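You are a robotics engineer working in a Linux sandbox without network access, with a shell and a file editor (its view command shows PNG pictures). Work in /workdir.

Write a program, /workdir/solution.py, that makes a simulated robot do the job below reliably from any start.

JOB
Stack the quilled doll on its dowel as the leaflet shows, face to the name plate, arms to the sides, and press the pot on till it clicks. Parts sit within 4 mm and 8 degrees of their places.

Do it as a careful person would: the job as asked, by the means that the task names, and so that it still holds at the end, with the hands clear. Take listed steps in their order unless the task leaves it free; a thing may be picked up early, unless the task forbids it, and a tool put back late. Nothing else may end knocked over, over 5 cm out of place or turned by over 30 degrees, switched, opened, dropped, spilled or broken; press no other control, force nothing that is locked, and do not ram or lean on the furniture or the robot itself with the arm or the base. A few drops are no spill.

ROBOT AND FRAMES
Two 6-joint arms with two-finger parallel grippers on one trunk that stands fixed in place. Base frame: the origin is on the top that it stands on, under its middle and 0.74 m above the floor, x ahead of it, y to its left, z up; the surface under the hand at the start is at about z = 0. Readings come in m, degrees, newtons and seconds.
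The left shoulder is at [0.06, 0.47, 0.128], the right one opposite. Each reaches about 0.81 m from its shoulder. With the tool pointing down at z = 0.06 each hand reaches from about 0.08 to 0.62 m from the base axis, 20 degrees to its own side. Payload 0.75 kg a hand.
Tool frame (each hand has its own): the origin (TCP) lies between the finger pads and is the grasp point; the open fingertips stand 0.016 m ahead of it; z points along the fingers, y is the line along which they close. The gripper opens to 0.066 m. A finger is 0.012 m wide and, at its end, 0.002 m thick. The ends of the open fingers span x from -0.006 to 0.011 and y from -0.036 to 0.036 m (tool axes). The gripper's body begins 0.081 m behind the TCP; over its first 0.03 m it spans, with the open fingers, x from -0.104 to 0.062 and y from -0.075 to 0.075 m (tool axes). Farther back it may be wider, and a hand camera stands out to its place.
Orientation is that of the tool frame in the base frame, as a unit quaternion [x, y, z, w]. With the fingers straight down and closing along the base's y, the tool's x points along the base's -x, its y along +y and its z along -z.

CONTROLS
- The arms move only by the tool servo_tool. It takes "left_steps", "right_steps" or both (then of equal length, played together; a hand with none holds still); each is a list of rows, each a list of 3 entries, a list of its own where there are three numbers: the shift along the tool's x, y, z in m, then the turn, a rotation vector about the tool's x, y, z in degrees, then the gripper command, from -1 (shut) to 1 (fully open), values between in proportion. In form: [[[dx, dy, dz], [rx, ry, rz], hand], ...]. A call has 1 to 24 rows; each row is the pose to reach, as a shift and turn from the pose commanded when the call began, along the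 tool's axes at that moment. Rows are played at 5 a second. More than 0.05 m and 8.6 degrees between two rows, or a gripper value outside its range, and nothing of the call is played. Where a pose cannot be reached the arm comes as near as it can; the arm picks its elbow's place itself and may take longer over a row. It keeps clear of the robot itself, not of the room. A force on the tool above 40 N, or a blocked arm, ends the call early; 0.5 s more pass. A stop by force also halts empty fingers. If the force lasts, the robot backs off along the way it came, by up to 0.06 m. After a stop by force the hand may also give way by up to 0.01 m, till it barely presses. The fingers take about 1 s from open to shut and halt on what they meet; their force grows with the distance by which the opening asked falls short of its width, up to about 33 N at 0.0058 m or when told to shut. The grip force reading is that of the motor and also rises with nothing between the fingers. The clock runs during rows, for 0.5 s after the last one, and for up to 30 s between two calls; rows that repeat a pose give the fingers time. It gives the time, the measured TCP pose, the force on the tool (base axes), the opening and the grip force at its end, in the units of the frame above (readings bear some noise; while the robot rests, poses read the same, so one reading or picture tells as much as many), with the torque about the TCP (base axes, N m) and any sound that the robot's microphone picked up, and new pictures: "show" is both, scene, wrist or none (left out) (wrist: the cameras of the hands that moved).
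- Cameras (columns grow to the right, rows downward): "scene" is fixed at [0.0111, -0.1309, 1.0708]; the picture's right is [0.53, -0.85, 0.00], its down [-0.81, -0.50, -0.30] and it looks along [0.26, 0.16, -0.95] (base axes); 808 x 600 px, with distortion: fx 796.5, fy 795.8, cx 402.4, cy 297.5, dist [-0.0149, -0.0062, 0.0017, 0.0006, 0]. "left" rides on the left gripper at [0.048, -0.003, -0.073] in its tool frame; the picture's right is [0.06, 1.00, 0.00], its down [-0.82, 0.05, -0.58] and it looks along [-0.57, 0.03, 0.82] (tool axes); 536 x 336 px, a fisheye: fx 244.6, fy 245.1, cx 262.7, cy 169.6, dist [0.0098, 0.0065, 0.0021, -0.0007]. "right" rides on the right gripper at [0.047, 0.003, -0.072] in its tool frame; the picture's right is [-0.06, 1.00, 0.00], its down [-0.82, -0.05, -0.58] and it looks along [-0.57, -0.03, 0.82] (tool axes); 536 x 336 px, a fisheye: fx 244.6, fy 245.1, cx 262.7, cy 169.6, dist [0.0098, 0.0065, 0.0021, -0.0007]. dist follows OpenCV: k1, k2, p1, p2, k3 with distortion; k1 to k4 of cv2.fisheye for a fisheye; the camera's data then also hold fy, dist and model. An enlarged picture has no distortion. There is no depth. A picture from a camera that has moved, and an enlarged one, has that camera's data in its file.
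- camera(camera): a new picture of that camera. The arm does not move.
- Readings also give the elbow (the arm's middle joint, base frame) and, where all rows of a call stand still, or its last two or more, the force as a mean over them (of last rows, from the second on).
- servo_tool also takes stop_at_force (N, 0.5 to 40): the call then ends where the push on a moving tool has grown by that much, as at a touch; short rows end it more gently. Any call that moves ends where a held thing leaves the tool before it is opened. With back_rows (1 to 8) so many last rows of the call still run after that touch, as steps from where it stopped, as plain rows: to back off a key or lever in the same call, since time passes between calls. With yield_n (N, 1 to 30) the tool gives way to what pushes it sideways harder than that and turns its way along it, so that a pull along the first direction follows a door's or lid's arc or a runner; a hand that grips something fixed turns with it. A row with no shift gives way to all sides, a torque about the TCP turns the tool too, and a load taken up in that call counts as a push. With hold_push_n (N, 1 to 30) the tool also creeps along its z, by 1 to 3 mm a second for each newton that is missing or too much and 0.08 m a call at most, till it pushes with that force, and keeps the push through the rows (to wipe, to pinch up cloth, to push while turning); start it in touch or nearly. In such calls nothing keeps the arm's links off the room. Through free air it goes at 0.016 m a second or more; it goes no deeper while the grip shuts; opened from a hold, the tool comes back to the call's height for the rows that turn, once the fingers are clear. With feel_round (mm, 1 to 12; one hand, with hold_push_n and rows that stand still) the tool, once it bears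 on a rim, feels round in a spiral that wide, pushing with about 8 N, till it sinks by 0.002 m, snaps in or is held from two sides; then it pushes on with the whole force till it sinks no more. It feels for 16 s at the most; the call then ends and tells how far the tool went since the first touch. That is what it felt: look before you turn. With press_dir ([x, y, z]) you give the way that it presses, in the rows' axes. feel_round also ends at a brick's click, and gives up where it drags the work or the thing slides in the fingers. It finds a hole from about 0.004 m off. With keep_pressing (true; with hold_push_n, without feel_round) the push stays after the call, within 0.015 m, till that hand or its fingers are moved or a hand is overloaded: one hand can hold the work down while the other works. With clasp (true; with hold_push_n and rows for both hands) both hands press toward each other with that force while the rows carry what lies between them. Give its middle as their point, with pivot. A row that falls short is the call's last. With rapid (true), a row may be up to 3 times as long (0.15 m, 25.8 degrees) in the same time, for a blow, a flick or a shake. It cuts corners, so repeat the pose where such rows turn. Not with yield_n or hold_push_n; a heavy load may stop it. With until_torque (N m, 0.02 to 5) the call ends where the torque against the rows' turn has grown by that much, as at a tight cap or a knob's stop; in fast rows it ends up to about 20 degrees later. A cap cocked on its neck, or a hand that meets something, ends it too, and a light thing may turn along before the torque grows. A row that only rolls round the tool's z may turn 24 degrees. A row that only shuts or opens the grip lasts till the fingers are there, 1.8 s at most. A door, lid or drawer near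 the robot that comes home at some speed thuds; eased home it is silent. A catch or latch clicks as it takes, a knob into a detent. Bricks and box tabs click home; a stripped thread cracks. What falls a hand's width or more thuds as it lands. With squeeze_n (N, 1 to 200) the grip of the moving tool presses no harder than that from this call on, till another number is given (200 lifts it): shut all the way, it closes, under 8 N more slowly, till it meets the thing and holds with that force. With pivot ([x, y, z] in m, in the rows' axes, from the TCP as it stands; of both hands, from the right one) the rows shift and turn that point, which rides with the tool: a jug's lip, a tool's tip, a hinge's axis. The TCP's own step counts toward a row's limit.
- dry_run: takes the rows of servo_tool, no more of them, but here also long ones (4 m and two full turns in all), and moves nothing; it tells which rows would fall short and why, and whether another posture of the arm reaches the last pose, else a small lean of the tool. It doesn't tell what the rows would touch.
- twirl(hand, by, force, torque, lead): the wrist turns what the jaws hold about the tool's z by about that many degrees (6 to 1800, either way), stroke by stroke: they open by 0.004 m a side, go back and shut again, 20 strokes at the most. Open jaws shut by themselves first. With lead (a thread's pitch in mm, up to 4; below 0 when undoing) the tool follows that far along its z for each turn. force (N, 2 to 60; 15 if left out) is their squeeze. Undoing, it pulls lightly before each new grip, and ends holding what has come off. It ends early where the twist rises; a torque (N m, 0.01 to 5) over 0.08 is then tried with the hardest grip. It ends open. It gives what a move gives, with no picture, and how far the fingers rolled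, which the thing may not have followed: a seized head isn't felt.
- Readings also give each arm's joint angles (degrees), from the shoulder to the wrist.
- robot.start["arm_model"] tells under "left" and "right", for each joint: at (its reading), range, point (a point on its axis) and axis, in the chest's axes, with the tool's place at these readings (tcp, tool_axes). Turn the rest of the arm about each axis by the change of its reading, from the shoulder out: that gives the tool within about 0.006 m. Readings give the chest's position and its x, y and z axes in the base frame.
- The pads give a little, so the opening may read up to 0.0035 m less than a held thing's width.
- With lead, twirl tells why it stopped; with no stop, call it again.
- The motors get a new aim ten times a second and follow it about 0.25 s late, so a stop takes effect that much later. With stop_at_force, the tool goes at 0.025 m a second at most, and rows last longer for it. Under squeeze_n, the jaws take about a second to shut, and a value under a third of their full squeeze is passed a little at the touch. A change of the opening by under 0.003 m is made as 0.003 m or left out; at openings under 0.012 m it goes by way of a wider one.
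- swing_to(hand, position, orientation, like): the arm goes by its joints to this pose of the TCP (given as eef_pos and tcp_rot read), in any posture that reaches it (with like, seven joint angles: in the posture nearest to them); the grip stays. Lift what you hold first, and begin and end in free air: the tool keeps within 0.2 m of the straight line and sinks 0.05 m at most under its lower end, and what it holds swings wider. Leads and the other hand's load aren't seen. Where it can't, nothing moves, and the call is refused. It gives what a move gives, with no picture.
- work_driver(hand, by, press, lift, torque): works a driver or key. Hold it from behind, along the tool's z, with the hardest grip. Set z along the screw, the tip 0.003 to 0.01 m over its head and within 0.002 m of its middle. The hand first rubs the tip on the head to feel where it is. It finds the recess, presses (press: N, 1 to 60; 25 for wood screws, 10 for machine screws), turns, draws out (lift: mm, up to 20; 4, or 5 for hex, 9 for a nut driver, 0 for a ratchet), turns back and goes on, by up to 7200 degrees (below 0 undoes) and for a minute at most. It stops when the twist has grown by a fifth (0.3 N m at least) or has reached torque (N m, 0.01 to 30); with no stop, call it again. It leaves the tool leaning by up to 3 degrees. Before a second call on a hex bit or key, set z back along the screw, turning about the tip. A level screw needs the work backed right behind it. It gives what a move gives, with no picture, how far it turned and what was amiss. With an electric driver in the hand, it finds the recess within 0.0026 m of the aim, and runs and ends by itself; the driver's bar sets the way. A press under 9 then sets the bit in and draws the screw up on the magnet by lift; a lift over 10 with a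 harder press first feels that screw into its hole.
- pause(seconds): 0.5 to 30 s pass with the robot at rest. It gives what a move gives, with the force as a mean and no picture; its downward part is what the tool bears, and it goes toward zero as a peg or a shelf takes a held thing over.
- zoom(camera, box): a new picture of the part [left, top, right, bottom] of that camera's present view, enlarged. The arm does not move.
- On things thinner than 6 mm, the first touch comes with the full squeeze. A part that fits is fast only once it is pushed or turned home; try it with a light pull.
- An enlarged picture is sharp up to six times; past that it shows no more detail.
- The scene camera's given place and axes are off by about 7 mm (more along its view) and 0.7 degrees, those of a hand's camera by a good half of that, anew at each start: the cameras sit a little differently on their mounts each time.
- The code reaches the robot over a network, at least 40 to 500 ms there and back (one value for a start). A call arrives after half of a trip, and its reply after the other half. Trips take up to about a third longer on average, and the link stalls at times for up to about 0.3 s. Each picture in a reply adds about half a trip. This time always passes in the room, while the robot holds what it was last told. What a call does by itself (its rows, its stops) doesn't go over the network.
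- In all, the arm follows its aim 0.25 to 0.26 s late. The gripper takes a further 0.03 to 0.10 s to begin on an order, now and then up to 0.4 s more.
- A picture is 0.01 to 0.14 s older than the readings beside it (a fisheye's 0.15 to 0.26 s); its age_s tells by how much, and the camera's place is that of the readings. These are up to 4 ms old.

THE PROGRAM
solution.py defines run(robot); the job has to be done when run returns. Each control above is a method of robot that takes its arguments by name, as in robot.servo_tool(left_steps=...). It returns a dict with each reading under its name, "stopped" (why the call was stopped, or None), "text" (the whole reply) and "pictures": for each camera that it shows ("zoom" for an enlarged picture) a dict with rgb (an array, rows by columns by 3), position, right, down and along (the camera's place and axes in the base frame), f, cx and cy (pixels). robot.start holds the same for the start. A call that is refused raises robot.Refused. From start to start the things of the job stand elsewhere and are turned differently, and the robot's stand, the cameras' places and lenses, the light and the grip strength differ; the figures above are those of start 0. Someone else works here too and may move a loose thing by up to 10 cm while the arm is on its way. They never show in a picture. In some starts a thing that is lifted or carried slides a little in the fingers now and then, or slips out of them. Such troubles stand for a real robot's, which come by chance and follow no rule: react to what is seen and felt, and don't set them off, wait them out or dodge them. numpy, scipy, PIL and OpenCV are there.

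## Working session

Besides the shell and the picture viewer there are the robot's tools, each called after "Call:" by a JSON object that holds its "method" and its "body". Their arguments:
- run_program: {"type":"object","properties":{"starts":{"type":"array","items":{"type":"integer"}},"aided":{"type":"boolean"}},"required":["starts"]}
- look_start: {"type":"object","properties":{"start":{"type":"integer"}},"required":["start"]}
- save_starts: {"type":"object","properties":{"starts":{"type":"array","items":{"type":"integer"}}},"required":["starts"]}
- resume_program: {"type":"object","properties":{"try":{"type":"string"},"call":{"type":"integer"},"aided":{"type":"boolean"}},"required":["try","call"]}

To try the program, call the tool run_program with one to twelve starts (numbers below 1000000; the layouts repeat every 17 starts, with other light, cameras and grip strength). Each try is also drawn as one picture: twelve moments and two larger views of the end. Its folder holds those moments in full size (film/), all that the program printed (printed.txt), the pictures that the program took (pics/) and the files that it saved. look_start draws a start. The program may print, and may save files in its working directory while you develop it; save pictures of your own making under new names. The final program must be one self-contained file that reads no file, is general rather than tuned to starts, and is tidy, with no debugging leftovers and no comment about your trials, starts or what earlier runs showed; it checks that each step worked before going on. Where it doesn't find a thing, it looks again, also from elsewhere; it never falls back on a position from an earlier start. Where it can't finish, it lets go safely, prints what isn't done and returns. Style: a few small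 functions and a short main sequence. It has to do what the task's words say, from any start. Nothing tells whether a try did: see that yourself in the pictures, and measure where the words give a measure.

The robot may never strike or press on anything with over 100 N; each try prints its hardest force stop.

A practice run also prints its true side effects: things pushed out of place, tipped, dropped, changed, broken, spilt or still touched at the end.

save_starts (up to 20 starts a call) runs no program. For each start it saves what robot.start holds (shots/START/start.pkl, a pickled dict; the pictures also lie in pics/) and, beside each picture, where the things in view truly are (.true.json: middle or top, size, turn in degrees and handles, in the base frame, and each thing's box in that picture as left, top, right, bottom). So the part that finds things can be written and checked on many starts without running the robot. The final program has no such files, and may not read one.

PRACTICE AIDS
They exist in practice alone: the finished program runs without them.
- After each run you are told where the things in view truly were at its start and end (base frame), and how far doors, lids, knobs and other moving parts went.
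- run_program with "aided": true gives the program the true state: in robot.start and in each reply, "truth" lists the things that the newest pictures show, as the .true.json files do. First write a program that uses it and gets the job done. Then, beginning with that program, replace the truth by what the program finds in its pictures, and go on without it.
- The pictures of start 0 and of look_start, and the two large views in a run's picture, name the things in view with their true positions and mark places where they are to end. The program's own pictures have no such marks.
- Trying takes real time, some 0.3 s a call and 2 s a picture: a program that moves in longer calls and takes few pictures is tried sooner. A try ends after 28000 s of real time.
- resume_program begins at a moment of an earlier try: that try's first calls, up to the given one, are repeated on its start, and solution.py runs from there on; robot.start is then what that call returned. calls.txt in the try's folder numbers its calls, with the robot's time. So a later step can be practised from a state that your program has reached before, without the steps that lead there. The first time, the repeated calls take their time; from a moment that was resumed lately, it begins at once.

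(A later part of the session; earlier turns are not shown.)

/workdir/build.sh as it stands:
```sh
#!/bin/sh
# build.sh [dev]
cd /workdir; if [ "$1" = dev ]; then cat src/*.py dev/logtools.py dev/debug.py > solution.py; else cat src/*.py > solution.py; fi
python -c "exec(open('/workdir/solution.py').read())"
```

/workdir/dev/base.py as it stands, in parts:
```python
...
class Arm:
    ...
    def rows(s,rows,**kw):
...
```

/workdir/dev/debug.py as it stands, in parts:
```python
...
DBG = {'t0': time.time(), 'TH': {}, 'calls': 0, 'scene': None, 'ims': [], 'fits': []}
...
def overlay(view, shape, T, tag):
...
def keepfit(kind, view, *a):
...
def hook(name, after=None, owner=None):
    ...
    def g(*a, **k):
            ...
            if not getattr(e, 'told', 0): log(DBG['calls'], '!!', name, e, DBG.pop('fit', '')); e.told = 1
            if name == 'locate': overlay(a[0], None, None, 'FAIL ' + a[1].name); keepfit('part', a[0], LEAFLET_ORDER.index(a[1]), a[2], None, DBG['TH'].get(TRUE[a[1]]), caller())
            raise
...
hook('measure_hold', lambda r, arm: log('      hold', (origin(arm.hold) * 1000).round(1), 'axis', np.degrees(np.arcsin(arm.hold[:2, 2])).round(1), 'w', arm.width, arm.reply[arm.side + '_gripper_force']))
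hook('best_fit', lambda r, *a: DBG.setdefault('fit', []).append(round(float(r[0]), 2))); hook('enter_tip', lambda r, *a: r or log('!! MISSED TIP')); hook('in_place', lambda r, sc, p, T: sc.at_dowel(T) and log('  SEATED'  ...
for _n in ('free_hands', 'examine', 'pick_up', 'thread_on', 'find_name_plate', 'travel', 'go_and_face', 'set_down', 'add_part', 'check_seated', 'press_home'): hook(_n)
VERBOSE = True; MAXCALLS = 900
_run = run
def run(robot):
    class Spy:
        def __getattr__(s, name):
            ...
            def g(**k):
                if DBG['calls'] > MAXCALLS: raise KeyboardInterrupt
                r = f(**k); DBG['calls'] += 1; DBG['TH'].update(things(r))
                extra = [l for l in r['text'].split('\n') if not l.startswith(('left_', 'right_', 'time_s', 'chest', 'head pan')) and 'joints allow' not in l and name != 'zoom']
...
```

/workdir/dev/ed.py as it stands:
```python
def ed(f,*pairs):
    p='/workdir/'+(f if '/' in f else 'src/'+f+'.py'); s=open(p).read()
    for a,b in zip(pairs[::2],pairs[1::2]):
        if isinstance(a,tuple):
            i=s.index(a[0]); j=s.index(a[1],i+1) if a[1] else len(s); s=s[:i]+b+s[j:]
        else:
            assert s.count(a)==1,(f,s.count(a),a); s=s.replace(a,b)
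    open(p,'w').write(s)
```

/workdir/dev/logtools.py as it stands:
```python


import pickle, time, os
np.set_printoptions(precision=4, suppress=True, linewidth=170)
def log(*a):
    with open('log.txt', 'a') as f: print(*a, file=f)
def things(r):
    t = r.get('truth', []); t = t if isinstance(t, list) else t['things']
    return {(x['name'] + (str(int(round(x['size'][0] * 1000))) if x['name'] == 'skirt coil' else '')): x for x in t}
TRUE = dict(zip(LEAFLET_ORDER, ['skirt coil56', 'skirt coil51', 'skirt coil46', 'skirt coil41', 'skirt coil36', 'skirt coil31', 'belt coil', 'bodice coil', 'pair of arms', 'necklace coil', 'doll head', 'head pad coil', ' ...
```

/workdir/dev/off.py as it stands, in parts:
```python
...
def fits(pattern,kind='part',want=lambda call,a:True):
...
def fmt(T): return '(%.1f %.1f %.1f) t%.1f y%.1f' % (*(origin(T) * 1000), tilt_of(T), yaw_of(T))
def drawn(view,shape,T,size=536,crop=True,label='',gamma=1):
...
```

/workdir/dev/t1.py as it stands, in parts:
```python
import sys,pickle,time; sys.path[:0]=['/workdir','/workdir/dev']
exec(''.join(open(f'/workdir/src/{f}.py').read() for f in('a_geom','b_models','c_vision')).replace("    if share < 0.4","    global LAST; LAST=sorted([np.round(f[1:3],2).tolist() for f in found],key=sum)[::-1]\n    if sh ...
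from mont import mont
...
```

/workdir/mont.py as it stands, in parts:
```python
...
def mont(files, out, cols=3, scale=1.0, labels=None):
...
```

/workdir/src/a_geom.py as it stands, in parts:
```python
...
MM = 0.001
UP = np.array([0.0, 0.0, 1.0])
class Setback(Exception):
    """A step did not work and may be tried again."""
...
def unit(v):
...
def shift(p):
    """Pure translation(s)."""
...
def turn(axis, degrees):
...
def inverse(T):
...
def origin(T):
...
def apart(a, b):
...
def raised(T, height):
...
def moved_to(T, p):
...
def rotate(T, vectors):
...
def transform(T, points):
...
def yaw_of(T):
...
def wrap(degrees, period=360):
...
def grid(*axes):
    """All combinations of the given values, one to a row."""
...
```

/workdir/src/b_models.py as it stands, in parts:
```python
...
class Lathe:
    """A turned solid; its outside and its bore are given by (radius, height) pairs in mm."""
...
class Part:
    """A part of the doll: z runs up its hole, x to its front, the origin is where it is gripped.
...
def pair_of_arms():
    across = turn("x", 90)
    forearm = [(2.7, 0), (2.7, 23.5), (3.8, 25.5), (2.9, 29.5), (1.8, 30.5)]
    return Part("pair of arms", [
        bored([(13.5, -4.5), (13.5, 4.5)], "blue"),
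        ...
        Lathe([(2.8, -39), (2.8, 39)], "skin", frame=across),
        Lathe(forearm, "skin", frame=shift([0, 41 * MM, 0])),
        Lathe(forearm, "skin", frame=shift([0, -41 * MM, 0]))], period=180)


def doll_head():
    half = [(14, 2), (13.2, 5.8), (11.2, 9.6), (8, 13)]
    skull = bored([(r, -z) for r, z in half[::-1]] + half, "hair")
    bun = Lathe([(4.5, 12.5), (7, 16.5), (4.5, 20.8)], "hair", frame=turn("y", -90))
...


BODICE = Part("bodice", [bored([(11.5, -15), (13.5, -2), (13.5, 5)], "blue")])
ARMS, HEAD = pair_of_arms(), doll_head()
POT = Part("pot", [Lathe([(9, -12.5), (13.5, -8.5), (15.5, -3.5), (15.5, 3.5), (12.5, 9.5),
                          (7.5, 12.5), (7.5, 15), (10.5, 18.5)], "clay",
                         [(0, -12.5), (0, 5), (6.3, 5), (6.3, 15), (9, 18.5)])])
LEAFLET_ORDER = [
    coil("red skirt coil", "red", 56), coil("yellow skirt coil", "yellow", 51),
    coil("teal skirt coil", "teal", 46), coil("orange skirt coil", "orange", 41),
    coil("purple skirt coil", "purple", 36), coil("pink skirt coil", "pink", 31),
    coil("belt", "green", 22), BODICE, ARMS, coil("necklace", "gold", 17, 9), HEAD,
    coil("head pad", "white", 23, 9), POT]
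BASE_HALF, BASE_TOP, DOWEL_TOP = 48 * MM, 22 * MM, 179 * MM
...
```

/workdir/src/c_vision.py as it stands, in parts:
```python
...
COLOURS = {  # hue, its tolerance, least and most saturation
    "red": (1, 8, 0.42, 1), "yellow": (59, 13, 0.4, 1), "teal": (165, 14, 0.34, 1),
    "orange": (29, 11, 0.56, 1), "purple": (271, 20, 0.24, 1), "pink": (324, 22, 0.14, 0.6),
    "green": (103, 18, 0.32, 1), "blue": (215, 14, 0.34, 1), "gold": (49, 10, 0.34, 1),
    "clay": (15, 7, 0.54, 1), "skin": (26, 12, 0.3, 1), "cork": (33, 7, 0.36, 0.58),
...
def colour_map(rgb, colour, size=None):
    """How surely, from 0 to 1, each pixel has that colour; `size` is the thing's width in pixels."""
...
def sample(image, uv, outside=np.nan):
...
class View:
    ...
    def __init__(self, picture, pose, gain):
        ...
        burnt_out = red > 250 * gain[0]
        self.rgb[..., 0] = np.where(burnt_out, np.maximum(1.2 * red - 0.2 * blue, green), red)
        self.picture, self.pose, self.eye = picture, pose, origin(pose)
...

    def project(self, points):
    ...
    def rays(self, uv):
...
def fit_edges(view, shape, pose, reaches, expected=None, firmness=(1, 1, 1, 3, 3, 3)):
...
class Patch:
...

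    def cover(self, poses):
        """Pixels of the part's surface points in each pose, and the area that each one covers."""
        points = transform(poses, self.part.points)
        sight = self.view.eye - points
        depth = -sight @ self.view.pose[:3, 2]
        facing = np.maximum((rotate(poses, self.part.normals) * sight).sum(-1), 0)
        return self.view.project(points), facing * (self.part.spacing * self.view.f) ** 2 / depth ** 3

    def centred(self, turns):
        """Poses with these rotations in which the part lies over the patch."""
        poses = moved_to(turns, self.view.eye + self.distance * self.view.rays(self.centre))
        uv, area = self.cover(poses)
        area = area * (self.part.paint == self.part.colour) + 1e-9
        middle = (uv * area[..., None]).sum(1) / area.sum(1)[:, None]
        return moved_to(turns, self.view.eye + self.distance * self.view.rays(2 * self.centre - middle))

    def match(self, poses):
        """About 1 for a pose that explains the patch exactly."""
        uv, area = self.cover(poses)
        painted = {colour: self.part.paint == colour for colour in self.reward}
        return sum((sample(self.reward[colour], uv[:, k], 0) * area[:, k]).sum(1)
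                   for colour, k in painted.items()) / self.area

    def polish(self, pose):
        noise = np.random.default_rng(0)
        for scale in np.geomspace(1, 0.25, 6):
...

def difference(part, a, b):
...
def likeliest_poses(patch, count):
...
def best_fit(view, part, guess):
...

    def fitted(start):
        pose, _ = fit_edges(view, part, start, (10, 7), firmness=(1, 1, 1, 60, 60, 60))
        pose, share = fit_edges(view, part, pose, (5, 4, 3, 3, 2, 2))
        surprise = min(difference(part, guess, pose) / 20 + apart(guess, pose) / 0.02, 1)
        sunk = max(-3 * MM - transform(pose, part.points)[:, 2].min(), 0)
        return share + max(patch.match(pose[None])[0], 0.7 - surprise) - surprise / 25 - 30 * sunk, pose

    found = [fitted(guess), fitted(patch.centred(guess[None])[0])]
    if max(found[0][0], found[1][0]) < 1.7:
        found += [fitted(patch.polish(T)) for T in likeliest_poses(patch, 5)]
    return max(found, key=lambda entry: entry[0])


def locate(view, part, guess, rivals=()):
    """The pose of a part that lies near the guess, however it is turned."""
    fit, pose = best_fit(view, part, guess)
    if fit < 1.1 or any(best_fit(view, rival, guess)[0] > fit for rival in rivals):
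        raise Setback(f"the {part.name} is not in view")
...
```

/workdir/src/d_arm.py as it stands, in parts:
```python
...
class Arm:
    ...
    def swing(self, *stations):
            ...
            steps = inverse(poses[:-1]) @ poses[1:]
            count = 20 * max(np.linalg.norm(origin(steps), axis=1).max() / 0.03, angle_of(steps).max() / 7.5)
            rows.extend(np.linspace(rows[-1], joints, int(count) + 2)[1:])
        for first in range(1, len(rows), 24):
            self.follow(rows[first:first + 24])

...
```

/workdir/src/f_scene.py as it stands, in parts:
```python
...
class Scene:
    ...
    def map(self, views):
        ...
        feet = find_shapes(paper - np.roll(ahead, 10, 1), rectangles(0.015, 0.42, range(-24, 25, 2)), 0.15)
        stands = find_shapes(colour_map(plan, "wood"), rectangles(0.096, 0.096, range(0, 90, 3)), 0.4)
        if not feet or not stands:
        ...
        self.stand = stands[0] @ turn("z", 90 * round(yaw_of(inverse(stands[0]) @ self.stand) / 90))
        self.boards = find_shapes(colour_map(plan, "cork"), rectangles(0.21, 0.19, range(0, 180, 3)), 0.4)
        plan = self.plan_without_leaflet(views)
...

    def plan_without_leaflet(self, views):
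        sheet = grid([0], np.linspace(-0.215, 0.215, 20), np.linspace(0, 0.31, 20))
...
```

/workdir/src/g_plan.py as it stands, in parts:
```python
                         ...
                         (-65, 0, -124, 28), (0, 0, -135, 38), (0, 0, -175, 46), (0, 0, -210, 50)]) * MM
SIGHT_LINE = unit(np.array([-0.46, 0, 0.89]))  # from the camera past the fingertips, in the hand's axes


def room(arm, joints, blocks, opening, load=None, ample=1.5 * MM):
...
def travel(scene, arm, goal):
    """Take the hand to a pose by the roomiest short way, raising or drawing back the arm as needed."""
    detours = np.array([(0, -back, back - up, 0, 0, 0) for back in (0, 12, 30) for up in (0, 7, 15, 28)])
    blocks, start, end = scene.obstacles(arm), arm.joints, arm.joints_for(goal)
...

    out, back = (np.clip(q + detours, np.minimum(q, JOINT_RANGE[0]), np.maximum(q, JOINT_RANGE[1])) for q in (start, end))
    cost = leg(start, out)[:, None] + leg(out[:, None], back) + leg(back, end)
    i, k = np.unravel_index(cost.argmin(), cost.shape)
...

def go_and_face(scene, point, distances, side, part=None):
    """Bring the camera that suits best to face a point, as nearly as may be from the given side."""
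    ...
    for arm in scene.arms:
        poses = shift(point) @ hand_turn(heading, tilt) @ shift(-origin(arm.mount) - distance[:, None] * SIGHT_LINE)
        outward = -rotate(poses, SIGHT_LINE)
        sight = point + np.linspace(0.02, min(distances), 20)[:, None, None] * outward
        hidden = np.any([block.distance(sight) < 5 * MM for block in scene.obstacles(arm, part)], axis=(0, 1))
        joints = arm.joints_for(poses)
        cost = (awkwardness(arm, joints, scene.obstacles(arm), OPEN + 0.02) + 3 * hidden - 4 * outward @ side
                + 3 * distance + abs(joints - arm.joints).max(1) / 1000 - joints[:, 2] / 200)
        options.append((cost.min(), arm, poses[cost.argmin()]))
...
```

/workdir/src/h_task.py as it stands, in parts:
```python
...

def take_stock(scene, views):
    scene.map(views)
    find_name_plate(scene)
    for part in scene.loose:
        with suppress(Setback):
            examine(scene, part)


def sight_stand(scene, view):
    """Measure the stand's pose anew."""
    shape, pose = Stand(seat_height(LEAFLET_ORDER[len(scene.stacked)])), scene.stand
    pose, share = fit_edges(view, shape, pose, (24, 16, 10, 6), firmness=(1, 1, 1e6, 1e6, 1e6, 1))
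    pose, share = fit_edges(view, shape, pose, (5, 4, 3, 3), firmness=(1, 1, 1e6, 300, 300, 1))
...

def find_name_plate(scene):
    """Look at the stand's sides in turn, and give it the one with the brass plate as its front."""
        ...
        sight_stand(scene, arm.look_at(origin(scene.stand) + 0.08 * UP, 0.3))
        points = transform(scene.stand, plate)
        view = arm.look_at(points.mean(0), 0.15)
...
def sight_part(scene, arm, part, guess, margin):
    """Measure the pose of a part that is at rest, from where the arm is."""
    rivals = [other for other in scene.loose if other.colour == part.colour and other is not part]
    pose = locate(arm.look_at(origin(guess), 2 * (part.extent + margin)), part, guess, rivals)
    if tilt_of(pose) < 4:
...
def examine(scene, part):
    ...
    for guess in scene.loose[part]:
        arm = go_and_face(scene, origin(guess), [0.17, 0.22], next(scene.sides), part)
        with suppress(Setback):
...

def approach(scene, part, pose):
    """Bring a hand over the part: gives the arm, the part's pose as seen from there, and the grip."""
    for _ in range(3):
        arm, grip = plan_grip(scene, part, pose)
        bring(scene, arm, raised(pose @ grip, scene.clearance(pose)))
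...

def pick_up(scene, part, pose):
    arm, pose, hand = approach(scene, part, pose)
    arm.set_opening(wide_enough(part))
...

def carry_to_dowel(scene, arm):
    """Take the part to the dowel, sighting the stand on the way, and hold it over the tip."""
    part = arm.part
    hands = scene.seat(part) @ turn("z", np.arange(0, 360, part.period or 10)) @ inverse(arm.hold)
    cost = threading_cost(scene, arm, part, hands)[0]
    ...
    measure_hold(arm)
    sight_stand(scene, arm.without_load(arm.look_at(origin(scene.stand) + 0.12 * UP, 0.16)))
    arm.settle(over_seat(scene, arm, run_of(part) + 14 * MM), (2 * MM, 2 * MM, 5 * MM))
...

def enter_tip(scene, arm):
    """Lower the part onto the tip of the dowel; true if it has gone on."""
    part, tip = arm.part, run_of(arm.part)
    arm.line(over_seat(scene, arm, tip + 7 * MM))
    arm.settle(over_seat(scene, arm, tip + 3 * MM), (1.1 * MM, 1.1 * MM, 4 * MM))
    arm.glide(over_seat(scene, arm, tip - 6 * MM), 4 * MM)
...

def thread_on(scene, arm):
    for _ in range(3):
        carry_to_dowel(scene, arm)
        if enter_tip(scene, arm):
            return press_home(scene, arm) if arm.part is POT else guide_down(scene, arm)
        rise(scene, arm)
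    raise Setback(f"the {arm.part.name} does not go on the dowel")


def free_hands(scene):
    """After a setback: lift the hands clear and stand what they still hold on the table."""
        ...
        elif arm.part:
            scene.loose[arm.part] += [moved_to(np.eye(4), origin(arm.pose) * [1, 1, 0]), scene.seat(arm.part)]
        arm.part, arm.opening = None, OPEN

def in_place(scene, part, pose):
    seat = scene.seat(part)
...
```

View /workdir/v/a.png

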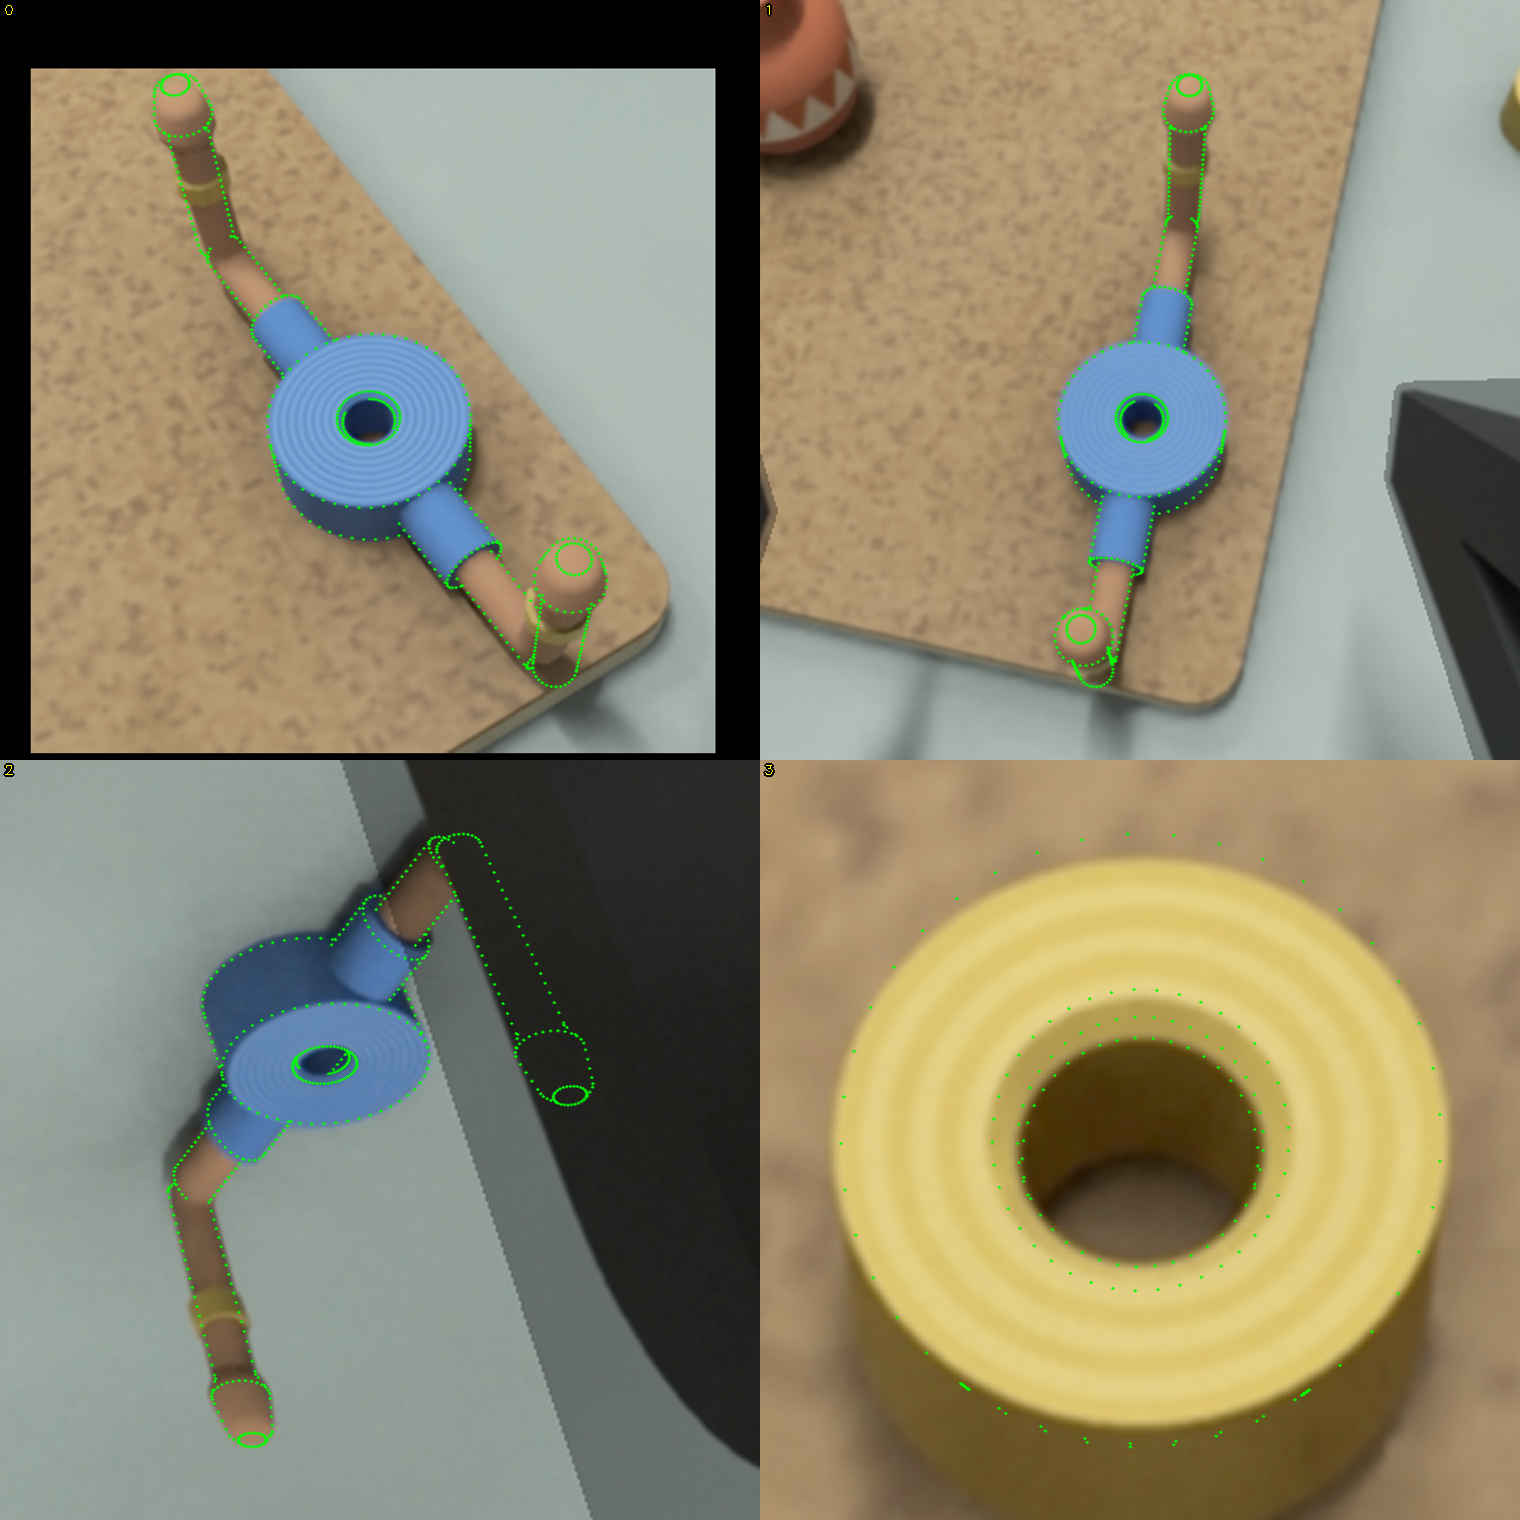

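```bash
cd /workdir && python - <<'E'
exec(open('/workdir/dev/ed.py').read())
ed('b_models',('    forearm = [','    return Part("pair'),'    forearm = [(1, -2.6), (2.3, -1.6), (2.8, 0), (2.8, 23), (3.7, 25), (3.4, 28), (2, 30.3), (0.01, 31)]\n',
('        Lathe(forearm, "skin", frame=shift([0, 41','\n\ndef doll_head'),'''        *(Lathe(forearm, "skin", frame=turn("z", side) @ shift([0, 40 * MM, 0]) @ turn("x", -2)) for side in (0, 180))
    ], period=180)
''')
ed('c_vision','"gold": (49, 10, 0.34, 1)','"gold": (48, 11, 0.34, 1)',
('    def cover(','    def polish'),
'''    def cover(self, poses):
        """Pixels of the part's surface points in each pose, the area that each covers, and how well it is lit."""
        points, normals = transform(poses, self.part.points), rotate(poses, self.part.normals)
        sight = self.view.eye - points
        depth = -sight @ self.view.pose[:3, 2]
        area = np.maximum((normals * sight).sum(-1), 0) * (self.part.spacing * self.view.f) ** 2 / depth ** 3
        return self.view.project(points), area, np.clip(normals[..., 2] + 0.25, 0.25, 1)

    def centred(self, turns, lit_only=False):
        """Poses with these rotations in which the part, or its lit side, lies over the patch."""
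        poses = moved_to(turns, self.view.eye + self.distance * self.view.rays(self.centre))
        uv, area, lit = self.cover(poses)
        area = area * (self.part.paint == self.part.colour) * (lit > 0.5 * lit_only) + 1e-9
        middle = (uv * area[..., None]).sum(1) / area.sum(1)[:, None]
        return moved_to(turns, self.view.eye + self.distance * self.view.rays(2 * self.centre - middle))

    def match(self, poses):
        """About 1 for a pose that explains the patch exactly; a wrong colour counts less in the shade."""
        uv, area, lit = self.cover(poses)
        reward = np.zeros(area.shape)
        for colour in self.reward:
            reward[:, self.part.paint == colour] = sample(self.reward[colour], uv[:, self.part.paint == colour], 0)
        return (np.maximum(reward, -lit) * area).sum(1) / self.area

''',
('    def fitted(start):','def locate('),
'''    def fitted(start):
        pose, _ = fit_edges(view, part, start, (12, 8), firmness=(1, 1, 1, 60, 60, 60))
        pose, share = fit_edges(view, part, pose, (5, 4, 3, 3, 2, 2))
        surprise = min(difference(part, guess, pose) / 20 + apart(guess, pose) / 0.02, 1)
        sunk = max(-3 * MM - transform(pose, part.points)[:, 2].min(), 0)
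        return share + np.clip(patch.match(pose[None])[0], 0.7 - surprise, 0.9) - surprise / 25 - 30 * sunk, pose

    found = [fitted(T) for T in (guess, *patch.centred(guess[None]), *patch.centred(guess[None], lit_only=True))]
    if max(fit for fit, _ in found) < 1.6:
        found += [fitted(patch.polish(T)) for T in likeliest_poses(patch, 5)]
    return max(found, key=lambda entry: entry[0])


''')
E
cat > dev/t7.py <<'E'
exec(open('/workdir/dev/off.py').read())
# t7.py pattern colours [max share to draw]
cols=sys.argv[2].split(',') if len(sys.argv)>2 and sys.argv[2]!='all' else None; ims=[]
for n,v,a in fits(sys.argv[1],want=lambda c,a:not cols or LEAFLET_ORDER[a[0]].colour in cols or str(c) in cols):
    p=LEAFLET_ORDER[a[0]]; t=time.time(); f,T=best_fit(v,p,a[1]); T=turned_like(p,T,a[1]); sh=fit_edges(v,p,T,(2,))[1]
    tr=a[3] if len(a)>3 else None
    print(n,p.colour,a[4][:7] if tr else '','fit %.2f share %.2f'%(f,sh),fmt(T),'| z%d t%d y%d'%(tr['centre'][2]*1000,tr['tilt'],wrap(tr['yaw']-90)) if tr else '','%.1fs'%(time.time()-t))
    if len(sys.argv)>3 and sh<float(sys.argv[3]): ims.append(drawn(v,p,T,300,label='%s %.2f %.2f'%(n,f,sh),gamma=.7))
if ims: mont(ims,'/workdir/v/a.png',5,1)
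E
python dev/t7.py '015*' all 0.7 2>&1 | grep -v -i warn
```

```text
015_1:92 red  fit 1.60 share 0.71 (146.0 263.0 5.7) t1.0 y-0.0  0.3s
015_1:96 yellow  fit 1.71 share 0.82 (154.5 81.5 12.2) t0.5 y-0.0  0.0s
015_1:100 teal  fit 1.55 share 0.65 (314.5 70.4 11.9) t0.7 y0.0  0.3s
015_1:103 orange  fit 1.64 share 0.75 (229.4 248.6 4.6) t0.6 y-0.0  0.0s
015_1:106 purple  fit 1.73 share 0.84 (67.4 84.5 5.4) t0.6 y-0.0  0.0s
015_1:109 pink  fit 1.67 share 0.79 (145.4 167.8 13.6) t1.2 y-0.0  0.0s
015_1:113 green  fit 1.80 share 0.91 (153.2 -156.7 4.4) t0.4 y0.0  0.0s
015_1:116 blue  fit 1.68 share 0.79 (306.2 -127.9 13.4) t0.5 y0.0  0.0s
015_1:119 blue  fit 0.77 share 0.41 (306.7 -128.2 13.4) t1.3 y-2.9  1.4s
015_1:121 blue  fit 0.77 share 0.41 (306.6 -128.2 13.2) t1.4 y6.5  1.1s
015_1:122 blue  fit 1.49 share 0.63 (410.4 -345.8 1.6) t1.6 y-20.1  1.2s
015_1:125 gold  fit 1.71 share 0.80 (210.8 -318.7 12.0) t0.8 y-0.0  0.2s
015_1:128 hair  fit 1.50 share 0.64 (240.2 -456.1 11.5) t1.0 y-114.8  0.7s
015_1:132 white  fit 1.69 share 0.80 (317.8 -4.8 3.2) t0.8 y-0.0  0.0s
015_1:136 clay  fit 1.53 share 0.64 (249.3 -281.4 19.0) t0.2 y-0.0  0.3s
015_1:140 red  fit 1.63 share 0.74 (146.2 261.7 5.9) t0.7 y-0.0  0.0s
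015_1:143 red  fit 1.81 share 0.91 (147.2 262.6 5.3) t0.7 y-0.0  0.0s
015_1:150 red  fit 1.80 share 0.90 (148.3 262.9 44.9) t1.9 y-0.4  0.0s
015_1:154 red  fit 1.81 share 0.91 (155.9 -126.9 197.9) t0.1 y60.1  0.0s
015_1:159 red  fit 1.81 share 0.92 (193.9 -78.7 198.7) t0.3 y60.5  0.0s
015_1:166 red  fit 1.81 share 0.91 (193.3 -79.7 179.3) t0.7 y60.7  0.0s
015_13:92 red  fit 1.72 share 0.83 (190.1 285.6 5.0) t0.2 y-0.0  0.0s
015_5:92 red  fit 1.64 share 0.74 (425.3 202.2 13.5) t0.7 y0.0  0.0s
015_5:95 yellow  fit 0.29 share 0.03 (177.9 119.4 7.9) t1.6 y0.0  0.3s
015_5:98 teal  fit 1.73 share 0.84 (422.9 296.7 5.7) t0.6 y0.0  0.0s
015_5:101 orange  fit 1.57 share 0.67 (286.6 173.1 12.3) t0.4 y0.0  0.3s
015_5:105 purple  fit 1.69 share 0.80 (391.2 8.0 4.0) t0.3 y0.0  0.0s
015_5:109 pink  fit 1.45 share 0.57 (322.4 308.7 3.4) t3.1 y0.1  0.2s
015_5:113 green  fit 1.69 share 0.80 (295.8 -145.9 13.5) t0.3 y0.0  0.0s
015_5:116 blue  fit 1.44 share 0.64 (420.4 -264.7 14.6) t1.1 y-0.0  0.3s
015_5:118 blue  fit 1.46 share 0.66 (420.6 -264.4 14.1) t0.8 y-0.0  0.2s
015_5:121 blue  fit 1.74 share 0.85 (281.8 -256.9 24.1) t0.4 y-0.0  0.0s
015_5:124 blue  fit 1.54 share 0.66 (420.9 -264.2 12.6) t0.9 y2.6  1.2s
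015_5:127 gold  fit 1.73 share 0.84 (481.0 -179.3 4.8) t0.4 y-0.0  0.0s
015_5:131 hair  fit 1.46 share 0.60 (389.0 74.0 19.8) t3.9 y-58.2  0.7s
015_5:135 white  fit 1.67 share 0.77 (343.1 -121.7 12.7) t0.3 y0.0  0.0s
015_5:137 white  fit 1.65 share 0.76 (343.2 -121.6 12.6) t0.2 y0.0  0.0s
015_5:141 clay  fit 1.48 share 0.58 (339.8 -211.0 20.2) t1.4 y0.0  0.3s
015_5:145 red  fit 1.63 share 0.74 (423.3 203.2 13.0) t0.6 y0.0  0.1s
015_5:148 red  fit 1.63 share 0.73 (423.5 202.6 13.3) t0.8 y0.0  0.1s
015_5:155 red  fit 1.68 share 0.79 (424.9 203.0 51.6) t1.9 y-0.1  0.1s
015_9:91 red  fit 1.72 share 0.84 (261.9 325.4 3.2) t0.6 y0.0  0.1s
```

View /workdir/v/a.png

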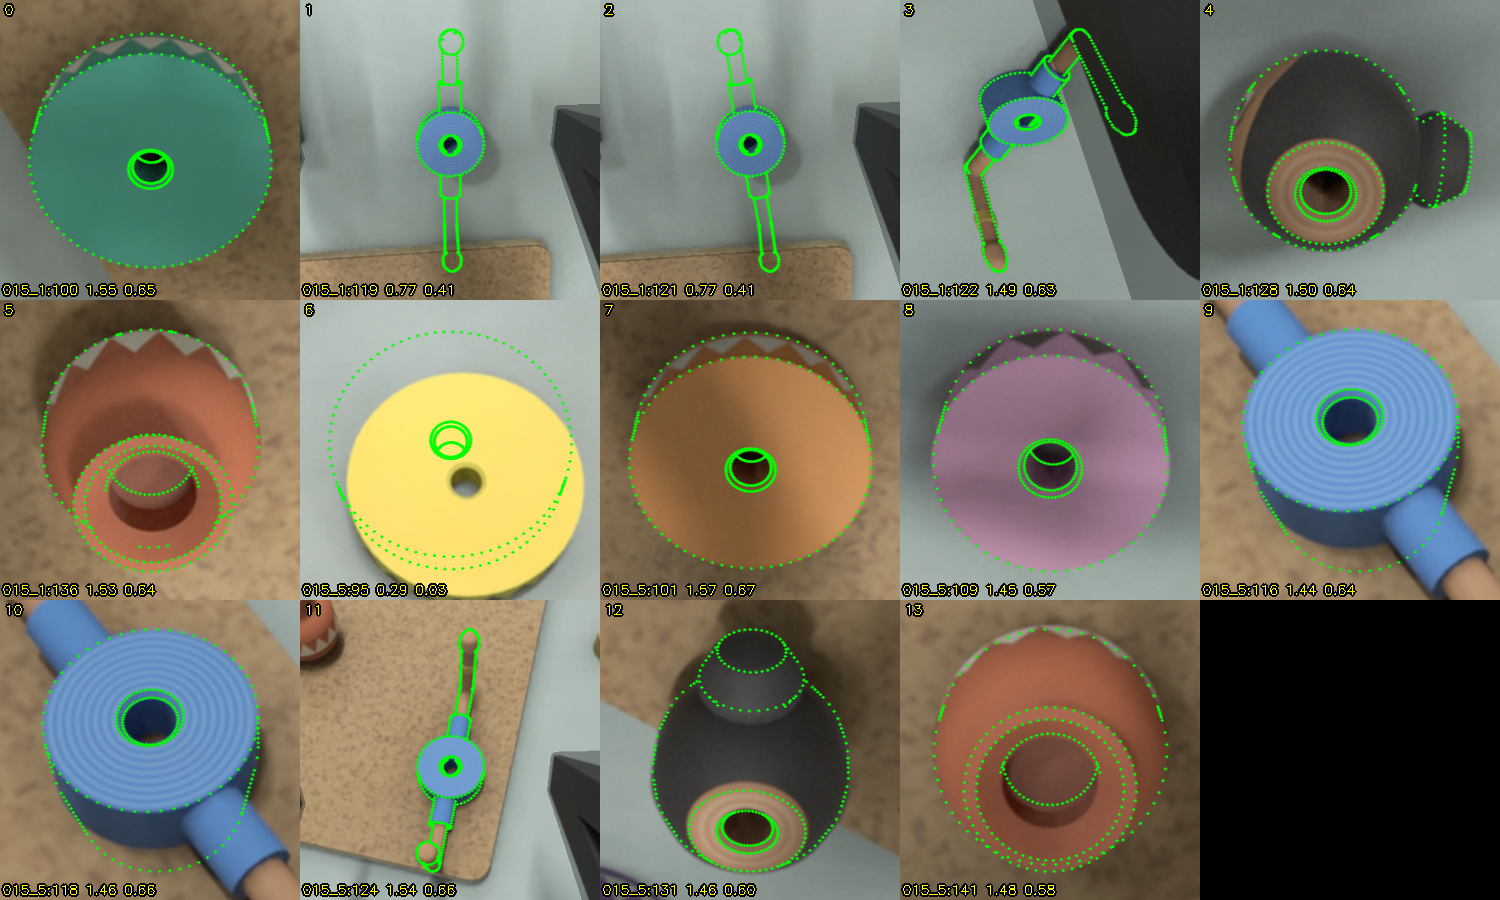

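```bash
cd /workdir && python - <<'E'
exec(open('/workdir/dev/ed.py').read())
ed('c_vision','np.maximum(1.2 * red - 0.2 * blue, green)','np.maximum(red + (red - blue) / 8, green)','"yellow": (59, 13, 0.4, 1)','"yellow": (58, 15, 0.4, 1)',
'any(best_fit(view, rival, guess)[0] > fit for rival in rivals)','any(best_fit(view, rival, guess)[0] > fit - 0.2 for rival in rivals)')
ed('b_models','(6.3, 5), (6.3, 15), (9, 18.5)]','(6.3, 5), (6.3, 16), (9.8, 18.5)]')
ed('d_arm',
'''        for first in range(1, len(rows), 24):
            self.follow(rows[first:first + 24])''','''        for first in range(0, len(rows) - 1, 23):
            self.follow(rows[first:first + 24])''',
'/ 0.03, angle_of','/ 0.028, angle_of')
ed('f_scene',
('        stands = find_shapes(','        self.boards ='),
'''        if not feet or not self.map_stand(plan):
            raise Setback("the stand or the leaflet cannot be found")
        self.leaflet = feet[0] @ shift([-0.008, 0, 0])
''',
'    def plan_without_leaflet(','''    def map_stand(self, plan):
        stands = find_shapes(colour_map(plan, "wood"), rectangles(0.096, 0.096, range(0, 90, 3)), 0.3)
        if stands:
            self.stand = stands[0] @ turn("z", 90 * round(yaw_of(inverse(stands[0]) @ self.stand) / 90))
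        return bool(stands)

    def plan_without_leaflet(''')
ed('g_plan',
"in the hand's axes\n","in the hand's axes\nCRUISE = DOWEL_TOP + 0.04\n",
'''    """Take the hand to a pose by the roomiest short way, raising or drawing back the arm as needed."""''','''    """Take the hand up, across and down to a pose, raising or drawing back the arm for more room."""''',
'for back in (0, 12, 30) for up in (0, 7, 15, 28)]','for back in (0, 12, 30) for up in (0, 8, 20)]',
('    out, back = (np.clip','    cost = leg('),
'''    out, back = (np.clip(arm.joints_for(raised(T, max(CRUISE - origin(T)[2], 0))) + detours, *JOINT_RANGE)
                 for T in (arm.pose, goal))
''',
('def go_and_face(','        poses = shift(point)'),
'''def go_and_face(scene, point, side, part=None):
    """Bring a free hand's camera to face a point, as nearly as may be from the given side."""
    heading, tilt, distance = grid(range(0, 360, 20), range(-30, 61, 15), [0.17, 0.22, 0.28, 0.34]).T
    berth, options = post(origin(scene.stand), DOWEL_TOP, 0.08), []
    for arm in (arm for arm in scene.arms if not arm.part):
''',
'np.linspace(0.02, min(distances), 20)','np.linspace(0.02, 0.17, 20)',
'awkwardness(arm, joints, scene.obstacles(arm), OPEN + 0.02)','awkwardness(arm, joints, scene.obstacles(arm) + [berth], OPEN + 0.02)',
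'abs(joints - arm.joints).max(1) / 1000','abs(joints - arm.joints).max(1) / 500')
ed('h_task',
('def take_stock(','def sight_stand('),
'''def take_stock(scene, views):
    scene.map(views)
    for part in reversed(scene.loose):
        with suppress(Setback):
            examine(scene, part)
    find_name_plate(scene)


''',
('def find_name_plate(','        points = transform(scene.stand, plate)'),
'''def find_stand(scene, arm):
    """Measure the stand's pose from where the arm is, or else search for it; gives the arm that saw it."""
    for _ in range(5):
        with suppress(Setback):
            sight_stand(scene, arm.without_load(arm.look_at(origin(scene.stand) + 0.06 * UP, 0.24)))
            return arm
        arm = go_and_face(scene, origin(scene.stand), next(scene.sides))
        scene.map_stand(plan_view([arm.photograph()]))
    raise Setback("the stand cannot be found")


def find_name_plate(scene):
    """Look at the stand's sides in turn, and give it the one with the brass plate as its front."""
    plate = grid([BASE_HALF + MM], np.linspace(-0.02, 0.02, 30), np.linspace(0.011, 0.019, 6))
    for _ in range(8):
        find_stand(scene, go_and_face(scene, transform(scene.stand, plate).mean(0), unit(scene.stand[:3, 0] + 0.7 * UP)))
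''',
'        find_stand(scene, go_and_face(scene, transform','        arm = find_stand(scene, go_and_face(scene, transform',
'''    rivals = [other for other in scene.loose if other.colour == part.colour and other is not part]
''','''    rivals = [ARMS] if part is BODICE and not scene.at_dowel(guess) else []
''',
'go_and_face(scene, origin(guess), [0.17, 0.22], next','go_and_face(scene, origin(guess), next',
('def carry_to_dowel(','    hands = '),'''def carry_to_dowel(scene, arm):
    """Take the part to where the dowel shows past it; true if the dowel is seen where it was."""
    part = arm.part
''',
('    sight_stand(scene, arm.without_load(arm.look_at(origin(scene.stand) + 0.12','def enter_tip'),
'''    with suppress(Setback):
        sight_stand(scene, arm.without_load(arm.look_at(origin(scene.stand) + 0.12 * UP, 0.16)))
        return True
    find_stand(scene, arm)
    return False


''',
'''    arm.line(over_seat(scene, arm, tip + 7 * MM))
''','''    arm.settle(over_seat(scene, arm, tip + 14 * MM), (2 * MM, 2 * MM, 5 * MM))
    measure_hold(arm)
    arm.line(over_seat(scene, arm, tip + 7 * MM))
''',
('def thread_on(','def free_hands'),
'''def thread_on(scene, arm):
    for _ in range(4):
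        if carry_to_dowel(scene, arm):
            if enter_tip(scene, arm):
                return press_home(scene, arm) if arm.part is POT else guide_down(scene, arm)
            rise(scene, arm)
    raise Setback(f"the {arm.part.name} does not go on the dowel")


''',
' * [1, 1, 0]), scene.seat(arm.part)]',' * [1, 1, 0])]',
('def in_place(','def run('),
'''def is_seated(scene, part):
    """Look at the doll; true if the part is in its place."""
    arm = find_stand(scene, go_and_face(scene, origin(scene.seat(part)), next(scene.sides), part))
    seat = scene.seat(part)
    try:
        pose = locate(arm.look_at(origin(seat), 2 * part.extent + 0.04), part, seat)
    except Setback:
        return False
    if origin(pose)[2] > origin(seat)[2] - 5 * MM:
        scene.loose[part] = [pose]
    return (apart(seat, pose) < 5 * MM and difference(part, seat, pose) < (5 if part.period else 12)
            and (part is not POT or any(arm.heard_click for arm in scene.arms)))


def add_part(scene, part):
    """Work on a part till it is seen in its place on the dowel."""
    for attempt in range(9):
        try:
            if attempt % 3 == 2:
                survey_again(scene)
            if attempt or not scene.loose[part]:
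                examine(scene, part)
            arm = pick_up(scene, part)
            thread_on(scene, arm)
            let_go(scene, arm)
        except Setback as setback:
            print(f"Setback: {setback}.")
            free_hands(scene)
        if is_seated(scene, part):
            del scene.loose[part]
            return scene.stacked.append(part)
    raise Setback(f"the {part.name} could not be put in its place")


''',
'def approach(scene, part, pose):','def approach(scene, part):',
'''and the grip."""
    for _ in range(3):''','''and the grip."""
    pose = scene.loose[part][0]
    for _ in range(3):''',
'def pick_up(scene, part, pose):\n    arm, pose, hand = approach(scene, part, pose)','def pick_up(scene, part):\n    arm, pose, hand = approach(scene, part)')
ed('dev/debug.py',
("hook('in_place'","\nfor _n in"),"hook('is_seated', lambda r, sc, p: log('  SEATED' if r else '!! NOT SEATED', p.name, *[(((origin(T) - origin(sc.seat(p))) * 1000).round(1).tolist(), float(difference(p, sc.seat(p), T).round(1))) for T in sc.loose[p][:1]], 't=%d' % (time.time() - DBG['t0'])))",
"for _n in ('free_hands',","for _n in ('find_stand', 'free_hands',",
"DBG['calls'] += 1; DBG['TH'].update(things(r))","DBG['calls'] += 1; new = things(r); held = [TRUE[a.part] for a in DBG['scene'].arms if a.part] if DBG['scene'] else []\n                for n, x in new.items():\n                    o = DBG['TH'].get(n)\n                    if o and n not in held and np.linalg.norm(np.subtract(x['centre'], o['centre'])) > 0.0025: log(DBG['calls'], '## MOVED', n, o['centre'], x['centre'], x['tilt'])\n                DBG['TH'].update(new)",
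"            if name == 'locate': overlay","            if name == 'sight_stand': overlay(*DBG['stand'][:3], 'FAIL stand'); keepfit('stand', a[1], len(a[0].stacked), a[0].stand, None)\n            if name == 'locate': overlay")
E
./build.sh dev
```

```text
(no output)
```

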